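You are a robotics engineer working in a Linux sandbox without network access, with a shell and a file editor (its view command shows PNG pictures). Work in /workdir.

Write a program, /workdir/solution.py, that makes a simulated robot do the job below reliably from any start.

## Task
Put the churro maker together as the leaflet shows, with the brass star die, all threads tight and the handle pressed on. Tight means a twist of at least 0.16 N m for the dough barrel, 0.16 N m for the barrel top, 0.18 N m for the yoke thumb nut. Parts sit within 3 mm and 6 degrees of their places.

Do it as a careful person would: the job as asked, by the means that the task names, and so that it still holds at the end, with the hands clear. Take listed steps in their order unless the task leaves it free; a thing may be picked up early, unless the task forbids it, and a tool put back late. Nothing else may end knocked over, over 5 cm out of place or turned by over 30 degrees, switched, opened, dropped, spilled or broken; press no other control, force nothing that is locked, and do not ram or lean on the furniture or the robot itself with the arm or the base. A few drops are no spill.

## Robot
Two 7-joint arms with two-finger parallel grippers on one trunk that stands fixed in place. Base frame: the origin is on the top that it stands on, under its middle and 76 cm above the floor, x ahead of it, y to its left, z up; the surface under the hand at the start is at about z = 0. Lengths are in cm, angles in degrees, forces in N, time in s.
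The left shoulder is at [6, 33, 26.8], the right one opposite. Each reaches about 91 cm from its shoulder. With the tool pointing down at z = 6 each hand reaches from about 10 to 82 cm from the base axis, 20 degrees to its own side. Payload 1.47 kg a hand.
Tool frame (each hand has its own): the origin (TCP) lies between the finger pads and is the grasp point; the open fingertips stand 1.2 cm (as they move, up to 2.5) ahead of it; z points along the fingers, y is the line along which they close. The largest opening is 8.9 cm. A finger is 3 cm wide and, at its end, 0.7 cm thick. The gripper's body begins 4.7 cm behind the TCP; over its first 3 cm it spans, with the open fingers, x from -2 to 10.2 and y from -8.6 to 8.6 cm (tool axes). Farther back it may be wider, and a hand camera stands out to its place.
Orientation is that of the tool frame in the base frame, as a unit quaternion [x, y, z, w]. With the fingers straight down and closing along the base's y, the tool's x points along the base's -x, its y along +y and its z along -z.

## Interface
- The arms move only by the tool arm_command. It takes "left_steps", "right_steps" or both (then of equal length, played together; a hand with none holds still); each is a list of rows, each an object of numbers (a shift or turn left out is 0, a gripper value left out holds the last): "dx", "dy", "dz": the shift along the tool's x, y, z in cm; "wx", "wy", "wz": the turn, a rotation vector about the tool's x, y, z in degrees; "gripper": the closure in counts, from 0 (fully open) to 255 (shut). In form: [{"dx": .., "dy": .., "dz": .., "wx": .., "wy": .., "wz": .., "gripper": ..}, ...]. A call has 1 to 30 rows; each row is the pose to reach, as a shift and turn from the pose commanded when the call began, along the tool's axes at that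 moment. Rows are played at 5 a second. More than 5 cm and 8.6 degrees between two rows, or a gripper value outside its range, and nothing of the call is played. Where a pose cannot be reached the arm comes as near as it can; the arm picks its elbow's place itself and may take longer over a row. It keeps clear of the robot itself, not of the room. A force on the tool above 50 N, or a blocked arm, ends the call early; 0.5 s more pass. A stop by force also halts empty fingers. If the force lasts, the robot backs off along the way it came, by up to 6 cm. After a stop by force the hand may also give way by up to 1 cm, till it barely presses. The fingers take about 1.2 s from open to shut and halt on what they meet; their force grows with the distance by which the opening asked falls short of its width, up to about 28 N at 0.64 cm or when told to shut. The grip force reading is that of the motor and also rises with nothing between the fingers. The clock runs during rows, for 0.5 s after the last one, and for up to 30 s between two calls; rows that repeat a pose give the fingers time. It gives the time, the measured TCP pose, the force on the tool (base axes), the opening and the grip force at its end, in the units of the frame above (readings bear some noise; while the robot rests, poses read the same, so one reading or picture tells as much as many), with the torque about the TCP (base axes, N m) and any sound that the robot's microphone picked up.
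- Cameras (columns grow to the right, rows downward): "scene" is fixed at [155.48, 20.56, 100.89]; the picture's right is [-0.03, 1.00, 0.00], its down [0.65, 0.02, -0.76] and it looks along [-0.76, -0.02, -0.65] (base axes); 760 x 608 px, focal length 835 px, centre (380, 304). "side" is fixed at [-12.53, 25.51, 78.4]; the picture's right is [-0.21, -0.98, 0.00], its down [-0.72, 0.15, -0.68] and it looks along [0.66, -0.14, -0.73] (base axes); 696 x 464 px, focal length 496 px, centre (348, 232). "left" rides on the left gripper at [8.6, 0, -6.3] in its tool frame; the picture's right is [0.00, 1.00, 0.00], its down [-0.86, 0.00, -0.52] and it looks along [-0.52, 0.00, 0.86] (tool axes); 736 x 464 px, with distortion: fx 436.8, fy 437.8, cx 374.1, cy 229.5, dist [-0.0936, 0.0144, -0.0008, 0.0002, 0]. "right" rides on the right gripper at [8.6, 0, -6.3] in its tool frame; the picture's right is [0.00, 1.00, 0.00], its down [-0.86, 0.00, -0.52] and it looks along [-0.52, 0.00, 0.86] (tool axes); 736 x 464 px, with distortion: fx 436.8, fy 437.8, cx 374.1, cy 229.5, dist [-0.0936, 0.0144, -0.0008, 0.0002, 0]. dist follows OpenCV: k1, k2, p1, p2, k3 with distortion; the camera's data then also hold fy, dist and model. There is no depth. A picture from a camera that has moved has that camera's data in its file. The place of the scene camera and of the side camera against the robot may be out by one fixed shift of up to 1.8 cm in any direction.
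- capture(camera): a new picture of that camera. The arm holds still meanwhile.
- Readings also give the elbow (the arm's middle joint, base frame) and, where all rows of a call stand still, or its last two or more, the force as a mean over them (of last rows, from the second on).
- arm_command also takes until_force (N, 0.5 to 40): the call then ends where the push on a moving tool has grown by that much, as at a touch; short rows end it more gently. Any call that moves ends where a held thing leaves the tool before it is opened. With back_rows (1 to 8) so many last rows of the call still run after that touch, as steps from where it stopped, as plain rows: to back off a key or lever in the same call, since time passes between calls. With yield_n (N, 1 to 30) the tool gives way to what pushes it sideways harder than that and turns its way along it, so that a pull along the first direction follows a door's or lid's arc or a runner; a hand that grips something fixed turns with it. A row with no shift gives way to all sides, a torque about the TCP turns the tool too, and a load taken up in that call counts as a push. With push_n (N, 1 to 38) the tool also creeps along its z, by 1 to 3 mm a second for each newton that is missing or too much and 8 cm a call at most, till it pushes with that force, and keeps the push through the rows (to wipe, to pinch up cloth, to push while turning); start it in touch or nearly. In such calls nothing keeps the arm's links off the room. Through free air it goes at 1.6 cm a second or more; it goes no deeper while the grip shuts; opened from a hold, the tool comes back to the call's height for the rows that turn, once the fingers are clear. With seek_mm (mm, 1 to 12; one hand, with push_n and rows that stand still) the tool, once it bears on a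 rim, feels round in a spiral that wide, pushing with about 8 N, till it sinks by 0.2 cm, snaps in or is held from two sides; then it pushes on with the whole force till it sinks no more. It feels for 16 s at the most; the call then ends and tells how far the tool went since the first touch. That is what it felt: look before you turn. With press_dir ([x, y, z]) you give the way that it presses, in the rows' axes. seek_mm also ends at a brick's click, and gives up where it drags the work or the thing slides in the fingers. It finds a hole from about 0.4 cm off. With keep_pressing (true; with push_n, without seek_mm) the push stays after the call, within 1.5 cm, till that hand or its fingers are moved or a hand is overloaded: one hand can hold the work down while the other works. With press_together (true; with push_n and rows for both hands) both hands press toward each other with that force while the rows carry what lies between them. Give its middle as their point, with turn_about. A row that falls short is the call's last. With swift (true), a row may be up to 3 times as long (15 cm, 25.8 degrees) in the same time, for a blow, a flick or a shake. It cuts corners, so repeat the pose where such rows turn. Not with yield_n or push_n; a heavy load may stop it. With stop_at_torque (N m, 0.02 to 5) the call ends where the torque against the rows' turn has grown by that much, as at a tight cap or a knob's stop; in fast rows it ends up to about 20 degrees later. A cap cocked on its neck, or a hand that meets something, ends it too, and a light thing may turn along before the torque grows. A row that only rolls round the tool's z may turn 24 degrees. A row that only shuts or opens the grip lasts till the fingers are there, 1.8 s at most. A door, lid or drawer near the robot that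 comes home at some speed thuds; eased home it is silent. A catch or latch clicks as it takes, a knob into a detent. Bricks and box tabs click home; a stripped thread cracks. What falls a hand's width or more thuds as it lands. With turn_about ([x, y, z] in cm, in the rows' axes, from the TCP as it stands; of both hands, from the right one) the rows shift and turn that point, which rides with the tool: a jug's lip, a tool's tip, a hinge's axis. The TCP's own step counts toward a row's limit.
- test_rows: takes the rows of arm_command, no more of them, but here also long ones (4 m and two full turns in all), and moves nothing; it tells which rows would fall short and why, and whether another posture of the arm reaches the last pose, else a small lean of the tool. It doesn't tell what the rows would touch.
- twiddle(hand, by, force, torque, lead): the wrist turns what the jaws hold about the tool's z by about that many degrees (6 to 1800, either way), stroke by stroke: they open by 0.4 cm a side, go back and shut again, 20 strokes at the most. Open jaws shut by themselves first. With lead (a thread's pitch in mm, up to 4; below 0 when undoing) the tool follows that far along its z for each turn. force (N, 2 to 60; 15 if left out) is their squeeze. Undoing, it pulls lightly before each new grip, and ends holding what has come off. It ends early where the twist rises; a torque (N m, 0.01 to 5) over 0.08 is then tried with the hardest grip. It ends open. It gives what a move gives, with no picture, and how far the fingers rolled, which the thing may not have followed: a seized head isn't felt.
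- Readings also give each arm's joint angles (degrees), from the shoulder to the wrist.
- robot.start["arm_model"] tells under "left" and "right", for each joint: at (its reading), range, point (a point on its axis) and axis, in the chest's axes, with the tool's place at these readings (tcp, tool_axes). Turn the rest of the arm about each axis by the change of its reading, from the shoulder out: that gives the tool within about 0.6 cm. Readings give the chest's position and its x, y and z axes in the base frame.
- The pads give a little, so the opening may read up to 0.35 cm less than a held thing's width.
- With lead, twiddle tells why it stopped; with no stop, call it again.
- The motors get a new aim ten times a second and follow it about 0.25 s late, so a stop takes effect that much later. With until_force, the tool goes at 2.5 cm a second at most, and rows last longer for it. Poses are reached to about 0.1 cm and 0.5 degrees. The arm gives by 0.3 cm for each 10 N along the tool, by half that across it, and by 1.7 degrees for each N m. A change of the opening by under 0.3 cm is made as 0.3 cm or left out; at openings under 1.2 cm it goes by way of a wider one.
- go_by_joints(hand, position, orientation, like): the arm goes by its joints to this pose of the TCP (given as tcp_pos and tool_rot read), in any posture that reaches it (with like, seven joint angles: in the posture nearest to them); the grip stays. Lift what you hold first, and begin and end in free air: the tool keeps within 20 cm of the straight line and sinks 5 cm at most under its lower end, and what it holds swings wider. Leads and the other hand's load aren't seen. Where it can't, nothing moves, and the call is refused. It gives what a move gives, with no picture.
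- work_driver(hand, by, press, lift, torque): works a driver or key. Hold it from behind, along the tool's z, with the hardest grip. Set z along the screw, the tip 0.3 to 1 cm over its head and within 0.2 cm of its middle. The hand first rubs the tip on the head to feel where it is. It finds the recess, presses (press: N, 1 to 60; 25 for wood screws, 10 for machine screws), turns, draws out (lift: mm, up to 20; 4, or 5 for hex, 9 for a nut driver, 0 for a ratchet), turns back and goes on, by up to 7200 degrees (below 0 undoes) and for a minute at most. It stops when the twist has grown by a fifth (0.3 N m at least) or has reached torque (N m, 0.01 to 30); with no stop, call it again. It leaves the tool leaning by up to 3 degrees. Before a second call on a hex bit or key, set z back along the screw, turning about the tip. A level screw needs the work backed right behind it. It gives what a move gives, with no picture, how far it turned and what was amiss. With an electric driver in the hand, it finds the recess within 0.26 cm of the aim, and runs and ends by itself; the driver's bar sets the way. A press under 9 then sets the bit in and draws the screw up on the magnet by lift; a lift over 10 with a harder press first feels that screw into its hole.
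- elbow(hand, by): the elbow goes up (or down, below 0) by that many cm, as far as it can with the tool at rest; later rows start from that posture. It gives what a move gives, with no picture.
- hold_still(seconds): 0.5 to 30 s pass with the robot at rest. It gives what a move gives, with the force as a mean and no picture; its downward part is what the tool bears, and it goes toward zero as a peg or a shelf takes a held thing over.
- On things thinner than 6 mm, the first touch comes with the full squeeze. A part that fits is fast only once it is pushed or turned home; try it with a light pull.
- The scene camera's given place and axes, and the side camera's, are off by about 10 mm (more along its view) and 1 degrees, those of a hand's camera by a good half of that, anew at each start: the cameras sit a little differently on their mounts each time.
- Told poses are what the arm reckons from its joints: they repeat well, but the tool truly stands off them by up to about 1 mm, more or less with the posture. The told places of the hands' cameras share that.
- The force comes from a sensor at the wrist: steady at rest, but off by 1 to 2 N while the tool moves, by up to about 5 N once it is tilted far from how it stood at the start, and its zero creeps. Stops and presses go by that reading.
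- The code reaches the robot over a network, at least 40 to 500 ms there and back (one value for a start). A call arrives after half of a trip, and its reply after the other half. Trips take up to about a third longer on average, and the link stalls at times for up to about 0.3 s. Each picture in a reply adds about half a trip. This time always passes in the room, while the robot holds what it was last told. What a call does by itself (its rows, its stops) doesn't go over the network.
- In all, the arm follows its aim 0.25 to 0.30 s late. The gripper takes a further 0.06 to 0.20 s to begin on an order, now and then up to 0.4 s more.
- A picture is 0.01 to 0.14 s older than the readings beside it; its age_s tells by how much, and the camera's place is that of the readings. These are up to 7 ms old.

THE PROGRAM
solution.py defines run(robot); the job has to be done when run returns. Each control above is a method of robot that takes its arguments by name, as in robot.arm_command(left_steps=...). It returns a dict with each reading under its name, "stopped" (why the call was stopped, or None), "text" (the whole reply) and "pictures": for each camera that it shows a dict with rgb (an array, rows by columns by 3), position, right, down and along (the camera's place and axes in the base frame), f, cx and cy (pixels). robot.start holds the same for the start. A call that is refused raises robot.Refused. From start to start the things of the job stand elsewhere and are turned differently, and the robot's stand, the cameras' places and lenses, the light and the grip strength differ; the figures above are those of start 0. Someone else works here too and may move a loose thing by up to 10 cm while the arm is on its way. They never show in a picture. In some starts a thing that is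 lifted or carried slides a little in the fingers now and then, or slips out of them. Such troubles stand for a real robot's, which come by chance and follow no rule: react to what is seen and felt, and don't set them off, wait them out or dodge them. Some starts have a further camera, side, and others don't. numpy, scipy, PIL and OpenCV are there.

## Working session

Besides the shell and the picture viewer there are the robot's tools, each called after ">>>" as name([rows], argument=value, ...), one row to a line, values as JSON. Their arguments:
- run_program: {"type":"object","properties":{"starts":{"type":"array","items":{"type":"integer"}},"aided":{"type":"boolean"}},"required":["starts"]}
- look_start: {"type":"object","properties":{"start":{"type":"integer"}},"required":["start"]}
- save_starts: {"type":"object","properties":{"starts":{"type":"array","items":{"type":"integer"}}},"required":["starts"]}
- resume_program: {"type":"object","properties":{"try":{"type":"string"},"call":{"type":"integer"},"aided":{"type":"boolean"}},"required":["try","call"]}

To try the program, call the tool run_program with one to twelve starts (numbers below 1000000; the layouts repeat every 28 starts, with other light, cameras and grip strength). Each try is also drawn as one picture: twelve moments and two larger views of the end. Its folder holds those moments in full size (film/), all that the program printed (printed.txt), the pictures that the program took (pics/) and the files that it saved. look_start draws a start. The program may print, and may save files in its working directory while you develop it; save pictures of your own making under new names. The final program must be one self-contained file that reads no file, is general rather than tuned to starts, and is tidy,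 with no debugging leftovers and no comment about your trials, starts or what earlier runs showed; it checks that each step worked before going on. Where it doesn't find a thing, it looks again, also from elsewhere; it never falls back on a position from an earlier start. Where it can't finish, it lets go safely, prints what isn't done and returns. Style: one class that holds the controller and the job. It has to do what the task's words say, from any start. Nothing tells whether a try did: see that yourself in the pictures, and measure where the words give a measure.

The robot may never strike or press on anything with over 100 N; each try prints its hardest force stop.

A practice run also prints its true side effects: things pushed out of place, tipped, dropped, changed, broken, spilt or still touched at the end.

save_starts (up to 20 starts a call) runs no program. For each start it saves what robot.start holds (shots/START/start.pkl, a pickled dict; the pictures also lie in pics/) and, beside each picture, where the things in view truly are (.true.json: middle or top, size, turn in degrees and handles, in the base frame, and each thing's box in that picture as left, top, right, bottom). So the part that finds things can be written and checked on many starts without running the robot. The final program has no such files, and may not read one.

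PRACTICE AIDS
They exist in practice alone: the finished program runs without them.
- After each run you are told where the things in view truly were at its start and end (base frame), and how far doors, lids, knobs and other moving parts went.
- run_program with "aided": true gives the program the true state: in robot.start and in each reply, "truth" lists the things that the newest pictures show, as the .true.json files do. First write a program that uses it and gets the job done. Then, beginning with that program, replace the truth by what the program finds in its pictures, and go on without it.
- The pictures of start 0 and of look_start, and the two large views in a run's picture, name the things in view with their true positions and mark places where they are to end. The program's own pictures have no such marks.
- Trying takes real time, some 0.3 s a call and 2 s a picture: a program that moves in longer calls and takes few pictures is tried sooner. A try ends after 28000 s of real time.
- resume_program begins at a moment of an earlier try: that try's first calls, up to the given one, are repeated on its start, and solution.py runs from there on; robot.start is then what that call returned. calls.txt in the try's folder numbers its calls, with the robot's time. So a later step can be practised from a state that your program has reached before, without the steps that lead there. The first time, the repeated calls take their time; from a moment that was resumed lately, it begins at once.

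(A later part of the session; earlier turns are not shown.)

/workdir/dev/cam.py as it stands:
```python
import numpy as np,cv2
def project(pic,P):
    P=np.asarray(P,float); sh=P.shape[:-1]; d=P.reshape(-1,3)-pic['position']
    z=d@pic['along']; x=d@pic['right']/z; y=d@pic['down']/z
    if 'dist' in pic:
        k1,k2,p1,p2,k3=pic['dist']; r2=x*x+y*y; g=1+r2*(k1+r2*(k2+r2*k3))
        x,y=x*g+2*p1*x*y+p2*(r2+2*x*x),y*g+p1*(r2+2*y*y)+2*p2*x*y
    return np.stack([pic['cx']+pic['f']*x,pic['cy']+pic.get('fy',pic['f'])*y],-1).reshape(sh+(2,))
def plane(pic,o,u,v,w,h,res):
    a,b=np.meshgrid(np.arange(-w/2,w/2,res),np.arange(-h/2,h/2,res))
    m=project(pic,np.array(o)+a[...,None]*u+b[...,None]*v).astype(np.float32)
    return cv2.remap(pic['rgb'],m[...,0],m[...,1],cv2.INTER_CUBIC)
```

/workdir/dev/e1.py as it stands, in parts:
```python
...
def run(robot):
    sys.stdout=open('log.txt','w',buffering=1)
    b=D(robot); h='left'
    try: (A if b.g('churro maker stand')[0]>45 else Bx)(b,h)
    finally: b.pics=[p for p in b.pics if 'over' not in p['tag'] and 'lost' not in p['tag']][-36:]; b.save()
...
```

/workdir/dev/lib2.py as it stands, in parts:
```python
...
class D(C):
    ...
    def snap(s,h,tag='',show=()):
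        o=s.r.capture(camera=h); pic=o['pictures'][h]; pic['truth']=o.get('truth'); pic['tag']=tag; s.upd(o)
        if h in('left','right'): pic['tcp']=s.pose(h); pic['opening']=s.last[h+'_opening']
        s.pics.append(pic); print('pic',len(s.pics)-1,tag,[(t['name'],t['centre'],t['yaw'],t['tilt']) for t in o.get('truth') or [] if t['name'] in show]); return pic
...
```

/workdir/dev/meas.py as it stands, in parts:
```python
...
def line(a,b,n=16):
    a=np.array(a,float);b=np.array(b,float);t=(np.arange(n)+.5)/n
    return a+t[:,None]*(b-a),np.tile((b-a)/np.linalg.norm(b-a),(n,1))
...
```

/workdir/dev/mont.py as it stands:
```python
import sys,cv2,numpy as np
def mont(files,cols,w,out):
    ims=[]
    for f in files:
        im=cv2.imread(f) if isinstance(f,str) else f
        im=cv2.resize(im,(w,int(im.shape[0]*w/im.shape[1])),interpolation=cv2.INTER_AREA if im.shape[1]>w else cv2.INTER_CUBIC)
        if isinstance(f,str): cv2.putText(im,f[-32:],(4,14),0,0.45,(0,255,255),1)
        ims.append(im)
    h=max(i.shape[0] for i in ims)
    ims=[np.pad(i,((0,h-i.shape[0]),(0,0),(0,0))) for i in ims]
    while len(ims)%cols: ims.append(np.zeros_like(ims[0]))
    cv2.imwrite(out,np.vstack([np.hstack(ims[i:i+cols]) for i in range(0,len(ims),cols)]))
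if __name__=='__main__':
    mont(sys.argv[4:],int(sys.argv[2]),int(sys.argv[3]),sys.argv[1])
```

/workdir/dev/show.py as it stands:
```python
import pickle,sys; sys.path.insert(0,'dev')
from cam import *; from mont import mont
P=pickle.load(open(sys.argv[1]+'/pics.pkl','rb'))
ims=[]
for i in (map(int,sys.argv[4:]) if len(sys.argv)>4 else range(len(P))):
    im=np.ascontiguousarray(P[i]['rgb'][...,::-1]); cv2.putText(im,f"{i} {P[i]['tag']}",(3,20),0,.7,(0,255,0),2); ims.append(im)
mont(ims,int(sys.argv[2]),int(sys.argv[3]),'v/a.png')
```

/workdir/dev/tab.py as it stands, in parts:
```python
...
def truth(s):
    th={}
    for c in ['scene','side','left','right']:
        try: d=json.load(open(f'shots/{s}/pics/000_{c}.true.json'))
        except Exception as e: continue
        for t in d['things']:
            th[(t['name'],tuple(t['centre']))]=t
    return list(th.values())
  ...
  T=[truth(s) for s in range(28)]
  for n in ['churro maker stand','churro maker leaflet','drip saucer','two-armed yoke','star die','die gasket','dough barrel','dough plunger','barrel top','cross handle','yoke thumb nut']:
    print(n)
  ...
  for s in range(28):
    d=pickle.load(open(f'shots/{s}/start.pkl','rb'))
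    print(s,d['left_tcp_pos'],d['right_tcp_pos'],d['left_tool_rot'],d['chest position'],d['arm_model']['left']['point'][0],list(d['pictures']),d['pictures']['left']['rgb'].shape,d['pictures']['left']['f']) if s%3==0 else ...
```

View /workdir/v/a.png

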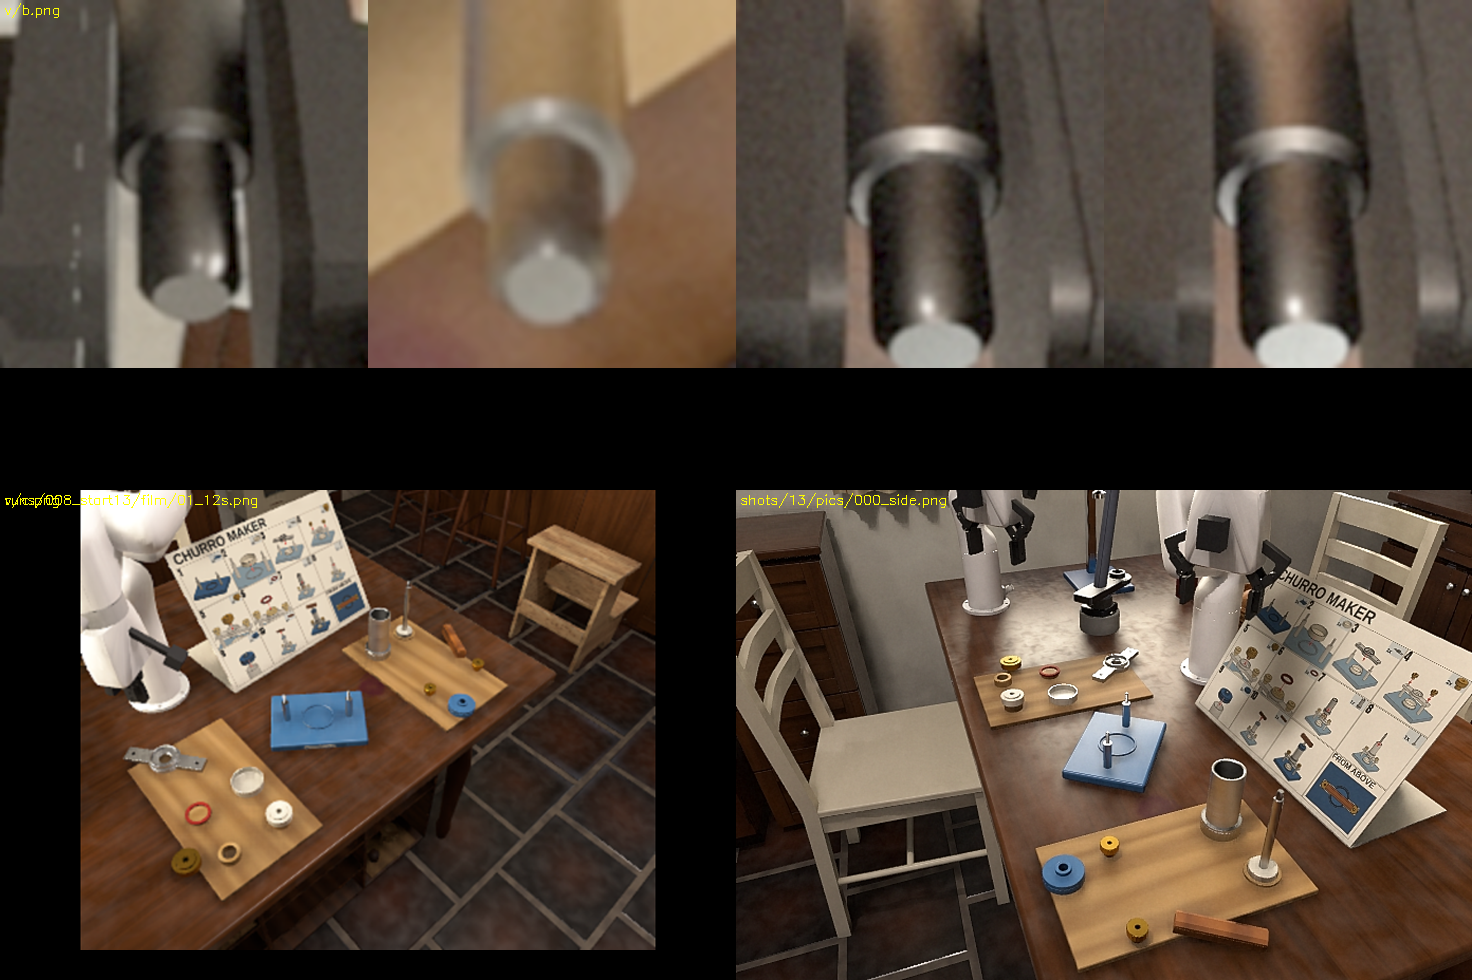

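```bash
cd /workdir; cat > dev/t.py <<'E'
import pickle,sys; sys.path.insert(0,'dev')
from cam import *; from mont import mont; from tab import truth
ims=[]
for s in range(28):
    d=pickle.load(open(f'shots/{s}/start.pkl','rb')); T={t['name']:t for t in truth(s)}
    b=T['churro die board']; a=np.radians(b['yaw']); u=np.array([np.cos(a),np.sin(a),0]); v=np.array([-u[1],u[0],0]); o=np.array(b['centre'])*[1,1,0]
    loc=lambda p:np.round([(np.array(p)-o)@u,(np.array(p)-o)@v],1)
    print(s,'stand',loc(T['churro maker stand']['centre']),'leaf',loc(T['churro maker leaflet']['centre']),T['churro maker leaflet']['yaw']-b['yaw'],'b2',loc(T['churro barrel board']['centre']) if 'churro barrel board' in T else '','L',loc([6,33,0]),'R',loc([6,-33,0]),'cams',[(k,loc(p['position']).astype(int).tolist(),int(p['position'][2])) for k,p in d['pictures'].items() if k in('scene','side')]) if s%2==0 or s in(13,19,25) else 0
    if s in(0,1,4,6,12,13,16,19):
        p=max([d['pictures'][k] for k in('scene','side')],key=lambda p:p['position'][0])
        im=np.ascontiguousarray(plane(p,o+v*30,u,-v,240,180,.5)[...,::-1])
        for x in range(-100,101,20): cv2.line(im,(240+2*x,0),(240+2*x,8),(0,255,0)); 
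        for y in range(-40,121,20): cv2.line(im,(0,240-2*y),(8,240-2*y),(0,255,0))
        cv2.circle(im,(240,240),3,(0,255,0)); cv2.putText(im,str(s),(20,30),0,.7,(0,255,0),2); ims.append(im)
mont(ims,4,480,'v/b.png')
E
python3 dev/t.py; python3 dev/show.py runs/008_start13 2 736 -2 -1;  python3 dev/mont.py v/a.png 1 1900 v/b.png v/a.png
```

```text
0 stand [25.6 -7. ] leaf [35.2 30.4] 3.0 b2 [52.2 -3.3] L [ 5.8 40.9] R [-35.7 -10.4] cams [('scene', [114, -62], 100), ('side', [-13, 46], 78)]
2 stand [24.7  3.7] leaf [34.8 36.6] 3.0 b2  L [ 1.2 39.5] R [-40.3 -11.8] cams [('scene', [104, -45], 100), ('side', [113, 23], 100)]
4 stand [23.6 -1.9] leaf [36.1 34.1] 0.0 b2  L [ 4.4 30.7] R [-50.3  -6.2] cams [('scene', [121, -49], 81), ('side', [190, -83], 128)]
6 stand [23.2 -3.9] leaf [35.6 33.4] 7.0 b2 [52.  -0.5] L [ 0.9 28.6] R [-56.2  -4.4] cams [('scene', [116, -21], 102), ('side', [142, -81], 105)]
8 stand [25.6 -5. ] leaf [33.7 34.5] -1.0 b2 [52.   0.4] L [ 0.7 26.7] R [-55.9  -7.3] cams [('scene', [97, -38], 63), ('side', [90, -35], 122)]
10 stand [23.2  1.7] leaf [35.8 33.9] -5.0 b2 [52. -0.] L [ 4.  39.8] R [-41.9  -7.7] cams [('scene', [86, -48], 63), ('side', [112, -71], 139)]
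12 stand [23.8  1.8] leaf [34.8 31. ] 1.0 b2 [52.   0.2] L [58.4 51. ] R [-5.9 36.1] cams [('scene', [100, -66], 99), ('side', [98, 1], 76)]
13 stand [24.5  3. ] leaf [35.7 33.9] 4.0 b2 [52.3  0.2] L [ 4.4 32.2] R [-49.   -6.6] cams [('scene', [-13, -52], 78), ('side', [99, -25], 60)]
14 stand [25.4  1.4] leaf [35.5 33.8] -1.0 b2 [52.   0.2] L [ 4.8 38. ] R [-44.2  -6.2] cams [('scene', [113, -40], 103), ('side', [-58, -88], 130)]
16 stand [26.2 -6.1] leaf [35.2 33.4] -3.0 b2  L [17.8 52.1] R [-31.2   7.9] cams [('scene', [88, -56], 128), ('side', [-13, -39], 100)]
18 stand [25.9 -4.3] leaf [35.2 31.9] 0.0 b2 [52.   0.2] L [ 4.9 36. ] R [-42.6  -9.9] cams [('scene', [-26, -53], 63), ('side', [126, -51], 80)]
19 stand [24.1 -0.9] leaf [46.2  9.7] 33.0 b2  L [10.6 50.1] R [-27.2  -4. ] cams [('scene', [96, -18], 119), ('side', [54, -76], 99)]
20 stand [27.   1.2] leaf [34.2 35.7] -6.0 b2 [52.  -0.2] L [ 3.5 37.8] R [-45.6  -6.3] cams [('scene', [89, -22], 80), ('side', [121, -78], 132)]
22 stand [24.3 -1.8] leaf [34.7 31.9] -1.0 b2 [52.  -0.1] L [57.8 48.8] R [-6.9 36.2] cams [('scene', [80, -31], 82), ('side', [-13, -34], 87)]
24 stand [27.2 -5.2] leaf [34.6 32.7] -6.0 b2 [52.  -0.3] L [ 3.4 33.4] R [-51.3  -3.5] cams [('scene', [88, -28], 91), ('side', [113, -89], 141)]
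25 stand [23.9  2.2] leaf [33.7 35.2] 4.0 b2 [52.   0.1] L [45.5 54.4] R [-18.8  39.6] cams [('scene', [91, -25], 77), ('side', [122, -83], 127)]
26 stand [27.3  2.9] leaf [35.5 36.2] 1.0 b2 [52.1  0.1] L [24.9 53.7] R [-30.5  17.8] cams [('scene', [85, -14], 88), ('side', [-18, -41], 88)]
```

View /workdir/v/a.png

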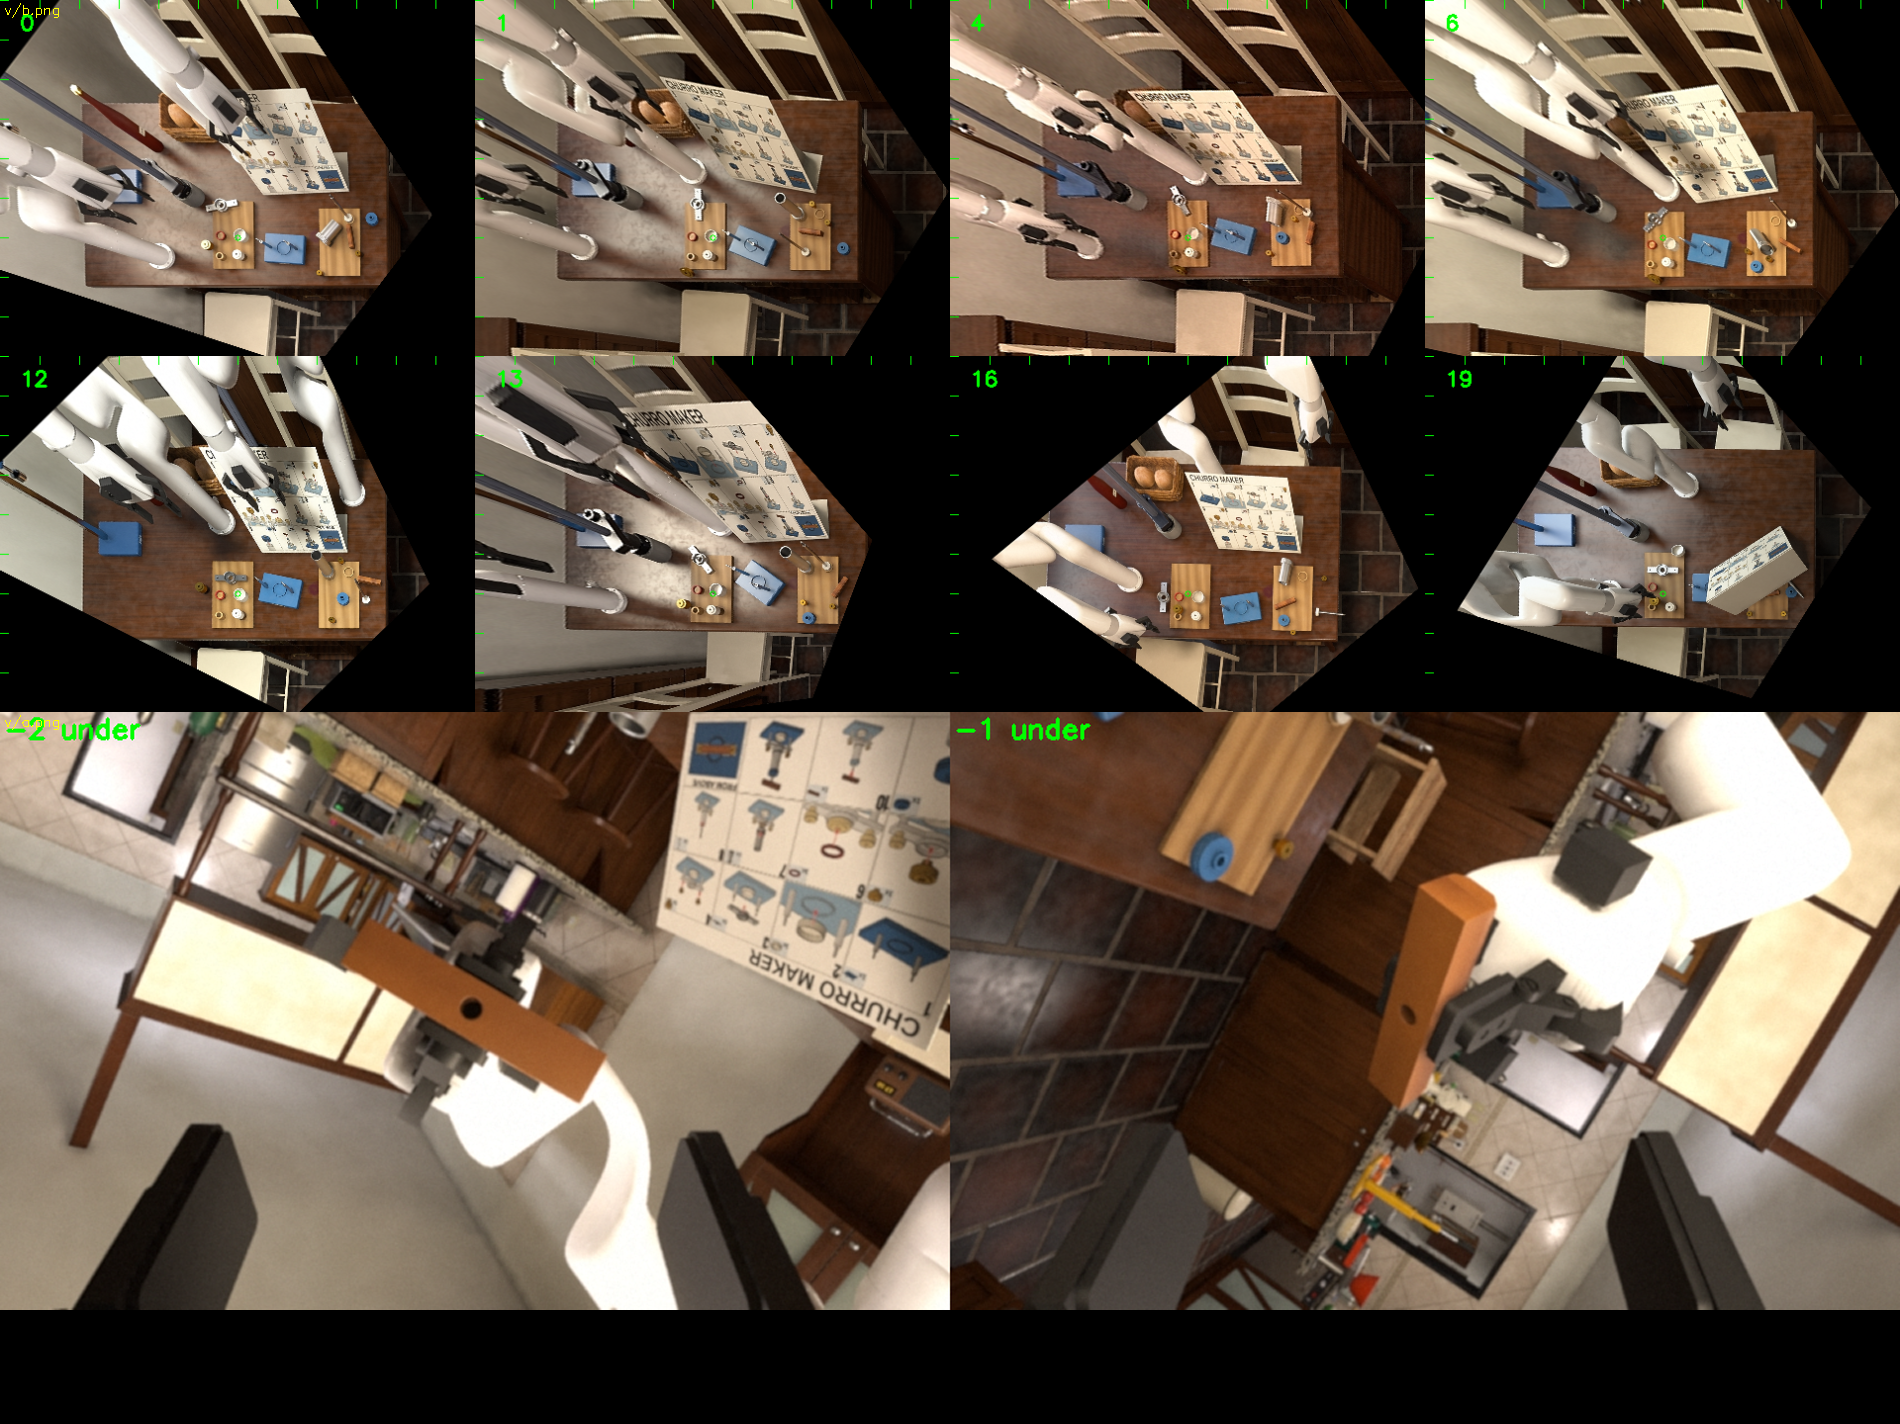

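```bash
cd /workdir && ls && ls dev runs v | head -120
```

```text
dev
pics
runs
shots
solution.py
start0
v
dev:
arm.py
cam.py
e1.py
kin.py
lib0.py
lib1.py
lib2.py
meas.py
mont.py
show.py
t.py
tab.py

runs:
003_start0
004_start0
005_start0
006_start11
007_start11
007_start20
008_start13
008_start39

v:
a.png
b.png
c.png
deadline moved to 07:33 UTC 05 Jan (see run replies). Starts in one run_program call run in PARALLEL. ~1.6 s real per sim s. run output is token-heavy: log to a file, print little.
run 007: slips-out are FREQUENT (3 of 7 picks): call stops with 'the held thing left the tool'; things mostly land upright. Must react only (no dodging/triggering). weights: yoke1.4N die1.9 plunger1.2 top.55 nut.5. barrel body dia 4.7, rod dia 1.2, handle 2.2. gasket is soft: opening 4.15 holds it (finger force ~0.6). left: +wz lowers j7. Hitting j7 limit swings the elbow wildly. swift gives no faster roll.
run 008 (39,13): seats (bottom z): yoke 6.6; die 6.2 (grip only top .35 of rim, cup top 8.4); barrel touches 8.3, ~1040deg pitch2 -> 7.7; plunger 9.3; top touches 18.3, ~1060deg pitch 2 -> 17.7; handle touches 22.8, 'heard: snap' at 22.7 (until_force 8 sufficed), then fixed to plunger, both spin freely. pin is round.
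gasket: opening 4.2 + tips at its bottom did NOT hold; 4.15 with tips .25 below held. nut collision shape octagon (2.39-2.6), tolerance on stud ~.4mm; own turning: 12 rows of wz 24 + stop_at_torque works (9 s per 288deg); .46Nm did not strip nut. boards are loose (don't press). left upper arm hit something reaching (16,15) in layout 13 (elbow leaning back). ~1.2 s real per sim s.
```

```bash
cd /workdir && wc -l dev/*.py && cat dev/lib0.py dev/kin.py dev/lib1.py dev/lib2.py dev/e1.py
```

```text
    1 dev/arm.py
   12 dev/cam.py
   59 dev/e1.py
   25 dev/kin.py
   49 dev/lib0.py
   41 dev/lib1.py
   58 dev/lib2.py
  100 dev/meas.py
   14 dev/mont.py
    7 dev/show.py
   15 dev/t.py
   17 dev/tab.py
  398 total
import numpy as np, cv2, pickle, time
from scipy.spatial.transform import Rotation as Rot
def unit(v):
    v=np.asarray(v,float); return v/np.linalg.norm(v)
def rz(a): return Rot.from_euler('z',a,degrees=True).as_matrix()
DOWN=np.diag([-1.,1,-1])
def down(yaw,tilt=0): return rz(yaw)@DOWN@Rot.from_euler('y',tilt,degrees=True).as_matrix()
CAM_P=np.array([8.6,0,-6.3]); CAM_R=np.array([[0,1,0],[-.856,0,-.517],[-.517,0,.856]]).T
class B:
    def __init__(s,robot):
        s.r=robot; s.last=robot.start; s.n=0
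    def pose(s,h):
        return np.array(s.last[h+'_tcp_pos']),Rot.from_quat(s.last[h+'_tool_rot']).as_matrix()
    def call(s,name,**k):
        o=getattr(s.r,name)(**k)
        if 'left_tcp_pos' in o: s.last=o
        return o
    def rows(s,h,p,R,step=4.,astep=7.,grip=None):
        p0,R0=s.pose(h)
        d=R0.T@(np.array(p)-p0); w=Rot.from_matrix(R0.T@R).as_rotvec(degrees=True)
        n=max(1,int(np.ceil(max(np.linalg.norm(d)/step,np.linalg.norm(w)/astep))))
        rows=[]
        for i in range(1,n+1):
            r=dict(zip(['dx','dy','dz','wx','wy','wz'],map(float,np.r_[d,w]*i/n)))
            if grip is not None: r['gripper']=grip
            rows.append(r)
        return rows
    def move(s,h,p,R=None,step=4.,astep=7.,grip=None,**k):
        if R is None: R=s.pose(h)[1]
        while True:
            rows=s.rows(h,p,R,step,astep,grip)
            o=s.call('arm_command',**{h+'_steps':rows[:30]},**k)
            if o['stopped'] or len(rows)<=30: break
        q,Q=s.pose(h)
        print('move',h,np.round(p,2),'->',q,'ang',round(np.degrees(Rot.from_matrix(Q.T@R).magnitude()),2),o['stopped'],o[h+'_contact_force'],o[h+'_joint angles'],o['clock'])
        return o
    def grip(s,h,g):
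        o=s.call('arm_command',**{h+'_steps':[{'gripper':g}]}); print('grip',g,o[h+'_opening'],o[h+'_finger_force'],o[h+'_contact_force'],o['stopped']); return o
    def look(s,h,target,dist,azim,elev):
        a=np.array([np.cos(np.radians(azim))*np.cos(np.radians(elev)),np.sin(np.radians(azim))*np.cos(np.radians(elev)),-np.sin(np.radians(elev))])
        R=down(azim,0); 
        R=down(azim,-(58.87-elev))
        al=R@CAM_R[:,2]
        if al@a<0.999: R=down(azim,(58.87-elev))
        c=np.array(target)-a*dist
        s.move(h,c-R@CAM_P,R)
        return s.cap(h)
    def cap(s,c):
        o=s.r.capture(camera=c); return o['pictures'][c]
class Kin:
    def __init__(s,m,chest):
        s.at=np.array(m['at']); s.lo,s.hi=np.array(m['range']).T
        s.pt=np.array(m['point'])+chest; s.ax=np.array(m['axis']); s.ax/=np.linalg.norm(s.ax,axis=1)[:,None]
        s.tcp=np.array(m['tcp'])+chest; s.R=np.array(m['tool_axes']).T
    def fk(s,q):
        Rs=Rot.from_rotvec(s.ax*np.radians(q-s.at)[:,None]).as_matrix()
        R=np.eye(3);t=np.zeros(3);P=[];A=[]
        for i in range(7):
            P.append(R@s.pt[i]+t);A.append(R@s.ax[i])
            t=t+R@(s.pt[i]-Rs[i]@s.pt[i]);R=R@Rs[i]
        return R@s.tcp+t,R@s.R,np.array(P),np.array(A)
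    def ik(s,p,R,q0,it=60,margin=3,pref=None):
        q=np.array(q0,float)
        for i in range(it):
            t,Q,P,A=s.fk(q)
            e=np.r_[(p-t)/20,Rot.from_matrix(R@Q.T).as_rotvec()]
            J=np.vstack([np.cross(A,t-P).T/20,A.T])
            if np.linalg.norm(e)<1e-3 and (pref is None or i>20): return q,True
            Ji=J.T@np.linalg.inv(J@J.T+1e-3*np.eye(6))
            d=Ji@e
            if pref is not None and i<20: d+=(np.eye(7)-Ji@J)@np.radians(pref-q)*0.3
            d*=min(1,0.4/np.abs(d).max())
            q=np.clip(q+np.degrees(d),s.lo+margin,s.hi-margin)
        return q,False
class C(B):
    def __init__(s,robot):
        B.__init__(s,robot)
        s.k={h:Kin(robot.start['arm_model'][h],np.array([0,0,26.8])) for h in('left','right')} if 'arm_model' in robot.start else None
        s.pics=[]
    def q(s,h): return np.array(s.last[h+'_joint angles'])
    def solve(s,h,p,R):
        k=s.k[h]; best=None
        sg=-1 if h=='left' else 1
        az=np.degrees(np.arctan2(p[1]-k.pt[0][1],p[0]-6))*sg
        for j7 in(-120,0,120):
            q0=np.array([az,0,0,100,0,80,j7])
            q,ok=k.ik(np.array(p,float),R,q0,pref=np.array([az,0,0,100,0,80,0]))
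            if ok:
                c=np.abs(q-s.q(h)).sum()*0.3+abs(q[2])+abs(q[4])*.5
                if best is None or c<best[0]: best=(c,q)
        return best
    def go(s,h,p,R):
        b=s.solve(h,p,R)
        if b is None: print('no ik',p); return None
        try: o=s.call('go_by_joints',hand=h,position=[float(x) for x in p],orientation=[float(x) for x in Rot.from_matrix(R).as_quat()],like=[float(x) for x in b[1]])
        except s.r.Refused as e: print('refused',e); return None
        print('go',h,np.round(p,1),np.round(b[1]),o[h+'_joint angles'],o[h+'_tcp_pos'],o['stopped'],o['clock'])
        return o
    def view(s,h,target,dist,azim,elev,rolls=range(0,360,30),zmin=8,tag=''):
        a=np.array([np.cos(np.radians(azim))*np.cos(np.radians(elev)),np.sin(np.radians(azim))*np.cos(np.radians(elev)),-np.sin(np.radians(elev))])
        r=np.array([np.sin(np.radians(azim)),-np.cos(np.radians(azim)),0]); d=np.cross(a,r)
        c=np.array(target)-a*dist; opts=[]
        for ro in rolls:
            R=np.c_[r,d,a]@rz(ro)@CAM_R.T
            R=Rot.from_matrix(R).as_matrix()
            p=c-R@CAM_P
            if p[2]<zmin: continue
            b=s.solve(h,p,R)
            if b: opts.append((b[0],ro,p,R))
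        for _,ro,p,R in sorted(opts,key=lambda x:x[0])[:3]:
            if s.go(h,p,R):
                o=s.r.capture(camera=h); pic=o['pictures'][h]; pic['truth']=o.get('truth'); pic['tcp']=s.pose(h); pic['tag']=tag
                s.pics.append(pic); print('pic',len(s.pics)-1,tag,ro); return pic
        print('no view',tag)
    def save(s): pickle.dump(s.pics,open('pics.pkl','wb'))
def above(a): return down(a+180)
def tip(w): return 5.5*np.sqrt(1-((w/2-.9)/5.5)**2)-3.0
def counts(w): return float(np.clip((8.9-w)/8.9*255,0,255))
T0=time.time()
class D(C):
    def __init__(s,robot):
        C.__init__(s,robot)
        s.k={h:Kin(ARM[h],np.array([0,0,26.8])) for h in('left','right')}
        s.T={}; s.upd(robot.start)
    def upd(s,o):
        T={}
        for t in o.get('truth') or []: T.setdefault(t['name'],[]).append(t)
        s.T.update(T)
    def g(s,n,i=0): return np.array(s.T[n][i]['centre'])
    def snap(s,h,tag='',show=()):
        o=s.r.capture(camera=h); pic=o['pictures'][h]; pic['truth']=o.get('truth'); pic['tag']=tag; s.upd(o)
        if h in('left','right'): pic['tcp']=s.pose(h); pic['opening']=s.last[h+'_opening']
        s.pics.append(pic); print('pic',len(s.pics)-1,tag,[(t['name'],t['centre'],t['yaw'],t['tilt']) for t in o.get('truth') or [] if t['name'] in show]); return pic
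    def say(s,o,h):
        print('   ',o[h+'_tcp_pos'],'F',o[h+'_contact_force'],'T',o[h+'_torque'],'w',o[h+'_opening'],o[h+'_finger_force'],'t',o['clock'],'rt',round(time.time()-T0),'|',' / '.join(l for l in o['text'].split('\n') if not l.startswith(('left_','right_','chest','clock','left joints','right joints'))))
        return o
    def rel(s,h,rows,**k): return s.say(s.call('arm_command',**{h+'_steps':rows},**k),h)
    def mv(s,h,p,R=None,step=3.,**k):
        if R is None: R=s.pose(h)[1]
        rows=s.rows(h,p,R,step); return s.rel(h,rows+rows[-1:],**k)
    def pick(s,h,p,a,w,zt,pre=None,g=255,R=None,back=10):
        R=above(a) if R is None else R
        q=np.array([p[0],p[1],zt])-R[:,2]*tip(w)
        s.go(h,[q[0],q[1],30],R); s.rel(h,[{'gripper':counts(min(8.9,pre or w+2))}])
        s.mv(h,q-R[:,2]*back,R); s.snap(h,'pre'); s.mv(h,q,R,2); s.rel(h,[{'gripper':g}]); s.snap(h,'grip')
        s.mv(h,q+[0,0,3],R,1); s.mv(h,[q[0],q[1],max(26,q[2]+14)],R); return q

    def fetch(s,h,name,a,w,zt,pre=None,g=255,back=9,hi=26):
        R=above(a); near=s.g(name)
        s.go(h,[near[0],near[1],max(hi,zt+back+3)],R); s.snap(h,'over '+name)
        p=min(s.T[name],key=lambda t:np.linalg.norm(np.array(t['centre'])-near))['centre']
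        q=np.array([p[0],p[1],zt+tip(w)])
        s.mv(h,q+[0,0,back],R,grip=counts(min(8.9,pre or w+2))); s.snap(h,'pre '+name); s.mv(h,q,R,2); s.rel(h,[{'gripper':g}])
        s.mv(h,[q[0],q[1],max(hi,q[2]+5)],R); return q
    def mv(s,h,p,R=None,step=3.,grip=None,**k):
        if R is None: R=s.pose(h)[1]
        rows=s.rows(h,p,R,step,grip=grip); return s.rel(h,rows+rows[-1:],**k)
    def bring(s,h,name,a,w,dz,to,R2,hi=20,g=255,pre=None,back=6):
        for k in range(5):
            t=s.T[name][0]; near=np.array(t['centre']); aa=a if a is not None else (t['yaw']+90)%180-90; R=above(aa)
            z=t['foot_top_z'][0]+dz+tip(w)
            s.go(h,[near[0],near[1],max(20,z+back)],R); s.snap(h,'over '+name)
            t=min(s.T[name],key=lambda t:np.linalg.norm(np.array(t['centre'])-near)); p=t['centre']
            if np.linalg.norm(p-near)>1: continue
            q=np.array([p[0],p[1],z])
            s.mv(h,q,R,2,grip=counts(min(8.9,pre or w+2))); s.rel(h,[{'gripper':g}])
            end=np.array(to)+[0,0,dz+tip(w)]; top=max(hi,end[2]+1)
            ok=not s.mv(h,[q[0],q[1],min(top,24)],R)['stopped']
            if ok and top>24: ok=not s.mv(h,[.5*(q[0]+end[0]),.5*(q[1]+end[1]),top],R)['stopped']
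            ok=ok and not s.go(h,[end[0],end[1],top],R2)['stopped'] and not s.mv(h,end,R2)['stopped']
            if ok: s.snap(h,name+' held',[name]); return end
            s.rel(h,[{'gripper':0}]); s.mv(h,s.pose(h)[0]*[1,1,0]+[0,0,max(24,s.pose(h)[0][2])]); s.snap('scene','lost',[name])
        raise SystemExit
import sys
def run(robot):
    sys.stdout=open('log.txt','w',buffering=1)
    b=D(robot); h='left'
    try: (A if b.g('churro maker stand')[0]>45 else Bx)(b,h)
    finally: b.pics=[p for p in b.pics if 'over' not in p['tag'] and 'lost' not in p['tag']][-36:]; b.save()
def A(b,h):
    b.go('right',[25,-45,35],above(-20))
    S=b.g('churro maker stand')*[1,1,0]; ya=b.T['churro maker stand'][0]['yaw']; u=rz(ya)[:,0]; Z=np.array([0,0,1.])
    R=above(ya); e=b.bring(h,'two-armed yoke',None,5.8,.2,S+9.3*Z,R)
    b.mv(h,e-3.3*Z,R,.4,until_force=4); b.rel(h,[{'gripper':counts(7)}]); b.mv(h,S+20*Z,R); b.snap(h,'yoke set',['two-armed yoke','churro maker stand'])
    e=b.bring(h,'star die',-30,4.4,2.35,S+8.7*Z,R)
    b.mv(h,e-3.3*Z,R,.4,until_force=3); b.rel(h,[{'gripper':counts(5.6)}]); b.mv(h,S+20*Z,R); b.snap(h,'die set',['star die'])
    e=b.bring(h,'die gasket',-30,4.4,-.05,S+9.9*Z,R,g=counts(4.2))
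    b.mv(h,e-1.3*Z,R,.2,until_force=2); b.snap(h,'gasket held',['die gasket']); b.rel(h,[{'gripper':counts(5.6)}]); b.mv(h,S+20*Z,R); b.snap(h,'gasket set',['die gasket'])
    R=above(-60); e=b.bring(h,'dough barrel',10,4.7,8,S+10*Z,R)
    b.mv(h,e-3*Z,R,.3,until_force=3); b.snap(h,'barrel held',['dough barrel'])
    for i in range(3):
        o=b.say(b.call('twiddle',hand=h,by=360,lead=2.0,torque=0.24),h); b.snap(h,'barrel tw',['dough barrel','churro maker stand','die gasket','two-armed yoke'])
        if o['stopped']: break
    b.mv(h,S+30*Z); b.snap(h,'barrel set')
    R=above(0); e=b.bring(h,'dough plunger',10,1.2,11.4,S+19.6*Z,R,pre=4)
    b.mv(h,e-4*Z,R,.4,until_force=5); b.mv(h,e-12*Z,R,.5,until_force=5); b.snap(h,'plunger held',['dough plunger'])
    b.rel(h,[{'gripper':counts(4)}]); b.mv(h,S+33*Z,R); b.snap(h,'plunger set',['dough plunger'])
    e=b.bring(h,'barrel top',10,5.6,.3,S+24.6*Z,R)
    b.mv(h,e-8*Z,R,.4,until_force=3); b.snap(h,'top held',['barrel top'])
    for i in range(3):
        o=b.say(b.call('twiddle',hand=h,by=360,lead=2.0,torque=0.22),h); b.snap(h,'top tw',['barrel top','dough barrel','dough plunger'])
        if o['stopped']: break
    b.mv(h,S+33*Z); b.snap(h,'top set')
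    R=above(ya); e=b.bring(h,'cross handle',None,2.2,.3,S+24.6*Z,R)
    b.mv(h,e-3*Z,R,.2,until_force=4); b.snap(h,'handle held',['cross handle','dough plunger'])
    for f in (8,8,8):
        b.rel(h,[{'dz':.1*i} for i in range(1,16)],until_force=f); b.snap(h,'handle held',['cross handle','dough plunger'])
    b.rel(h,[{'dz':-.1*i} for i in range(1,20)]); b.snap(h,'handle pulled',['cross handle','dough plunger'])
    b.rel(h,[{'wz':10*i} for i in range(1,4)]); b.snap(h,'handle turned',['cross handle','dough plunger'])
    b.rel(h,[{'gripper':counts(4)}]); b.mv(h,S+36*Z,R); b.snap(h,'end',['cross handle','dough plunger'])
def Bx(b,h):
    b.go('right',[25,-45,35],above(-20))
    S=b.g('churro maker stand')*[1,1,0]; ya=b.T['churro maker stand'][0]['yaw']; u=rz(ya)[:,0]; Z=np.array([0,0,1.])
    R=above(ya); e=b.bring(h,'two-armed yoke',None,5.8,.2,S+9.3*Z,R)
    b.mv(h,e-3.3*Z,R,.4,until_force=4); b.rel(h,[{'gripper':counts(7)}]); b.mv(h,S+20*Z,R); b.snap(h,'yoke set',['two-armed yoke','churro maker stand'])
    b.T['yoke thumb nut'].sort(key=lambda t:t['centre'][0])
    R=above(150); e=b.bring(h,'yoke thumb nut',0,2.6,.9,S+6.2*u+9.3*Z,R)
    b.mv(h,e-2*Z,R,.2,until_force=3); b.snap(h,'nut held',['yoke thumb nut'])
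    for k in range(9):
        o=b.rel(h,[{'wz':24*i,'dz':.1*24*i/360} for i in range(1,13)],stop_at_torque=.12); print(o['left_joint angles'])
        if o['stopped']: break
        b.rel(h,[{'gripper':counts(3.5)}]*3+[{'wz':-24*i} for i in range(1,13)]+[{'wz':-288},{'wz':-288,'gripper':255}])
        if k%2==0: b.snap(h,'nut',['yoke thumb nut'])
    b.snap(h,'nut',['yoke thumb nut','churro maker stand'])
    for k in range(6): b.rel(h,[{'wz':2*i} for i in (1,2,3,4,4,4,4)])
    b.snap(h,'nut',['yoke thumb nut','churro maker stand'])
    b.rel(h,[{'gripper':counts(4)}]); b.mv(h,S+24*Z)
    e=b.bring(h,'cross handle',None,2.2,.3,[58,20,25],above(0))
    Rl=above(0)@Rot.from_euler('x',75,degrees=True).as_matrix()
    if Rl[1,2]>0: Rl=above(0)@Rot.from_euler('x',-75,degrees=True).as_matrix()
    b.go(h,[48,15,40],Rl); c=np.array([48,15,40])+Rl[:,2]*2
    for az,el in ((90,-10),(50,10)): b.view('right',c,22,az,el,tag='under')
```

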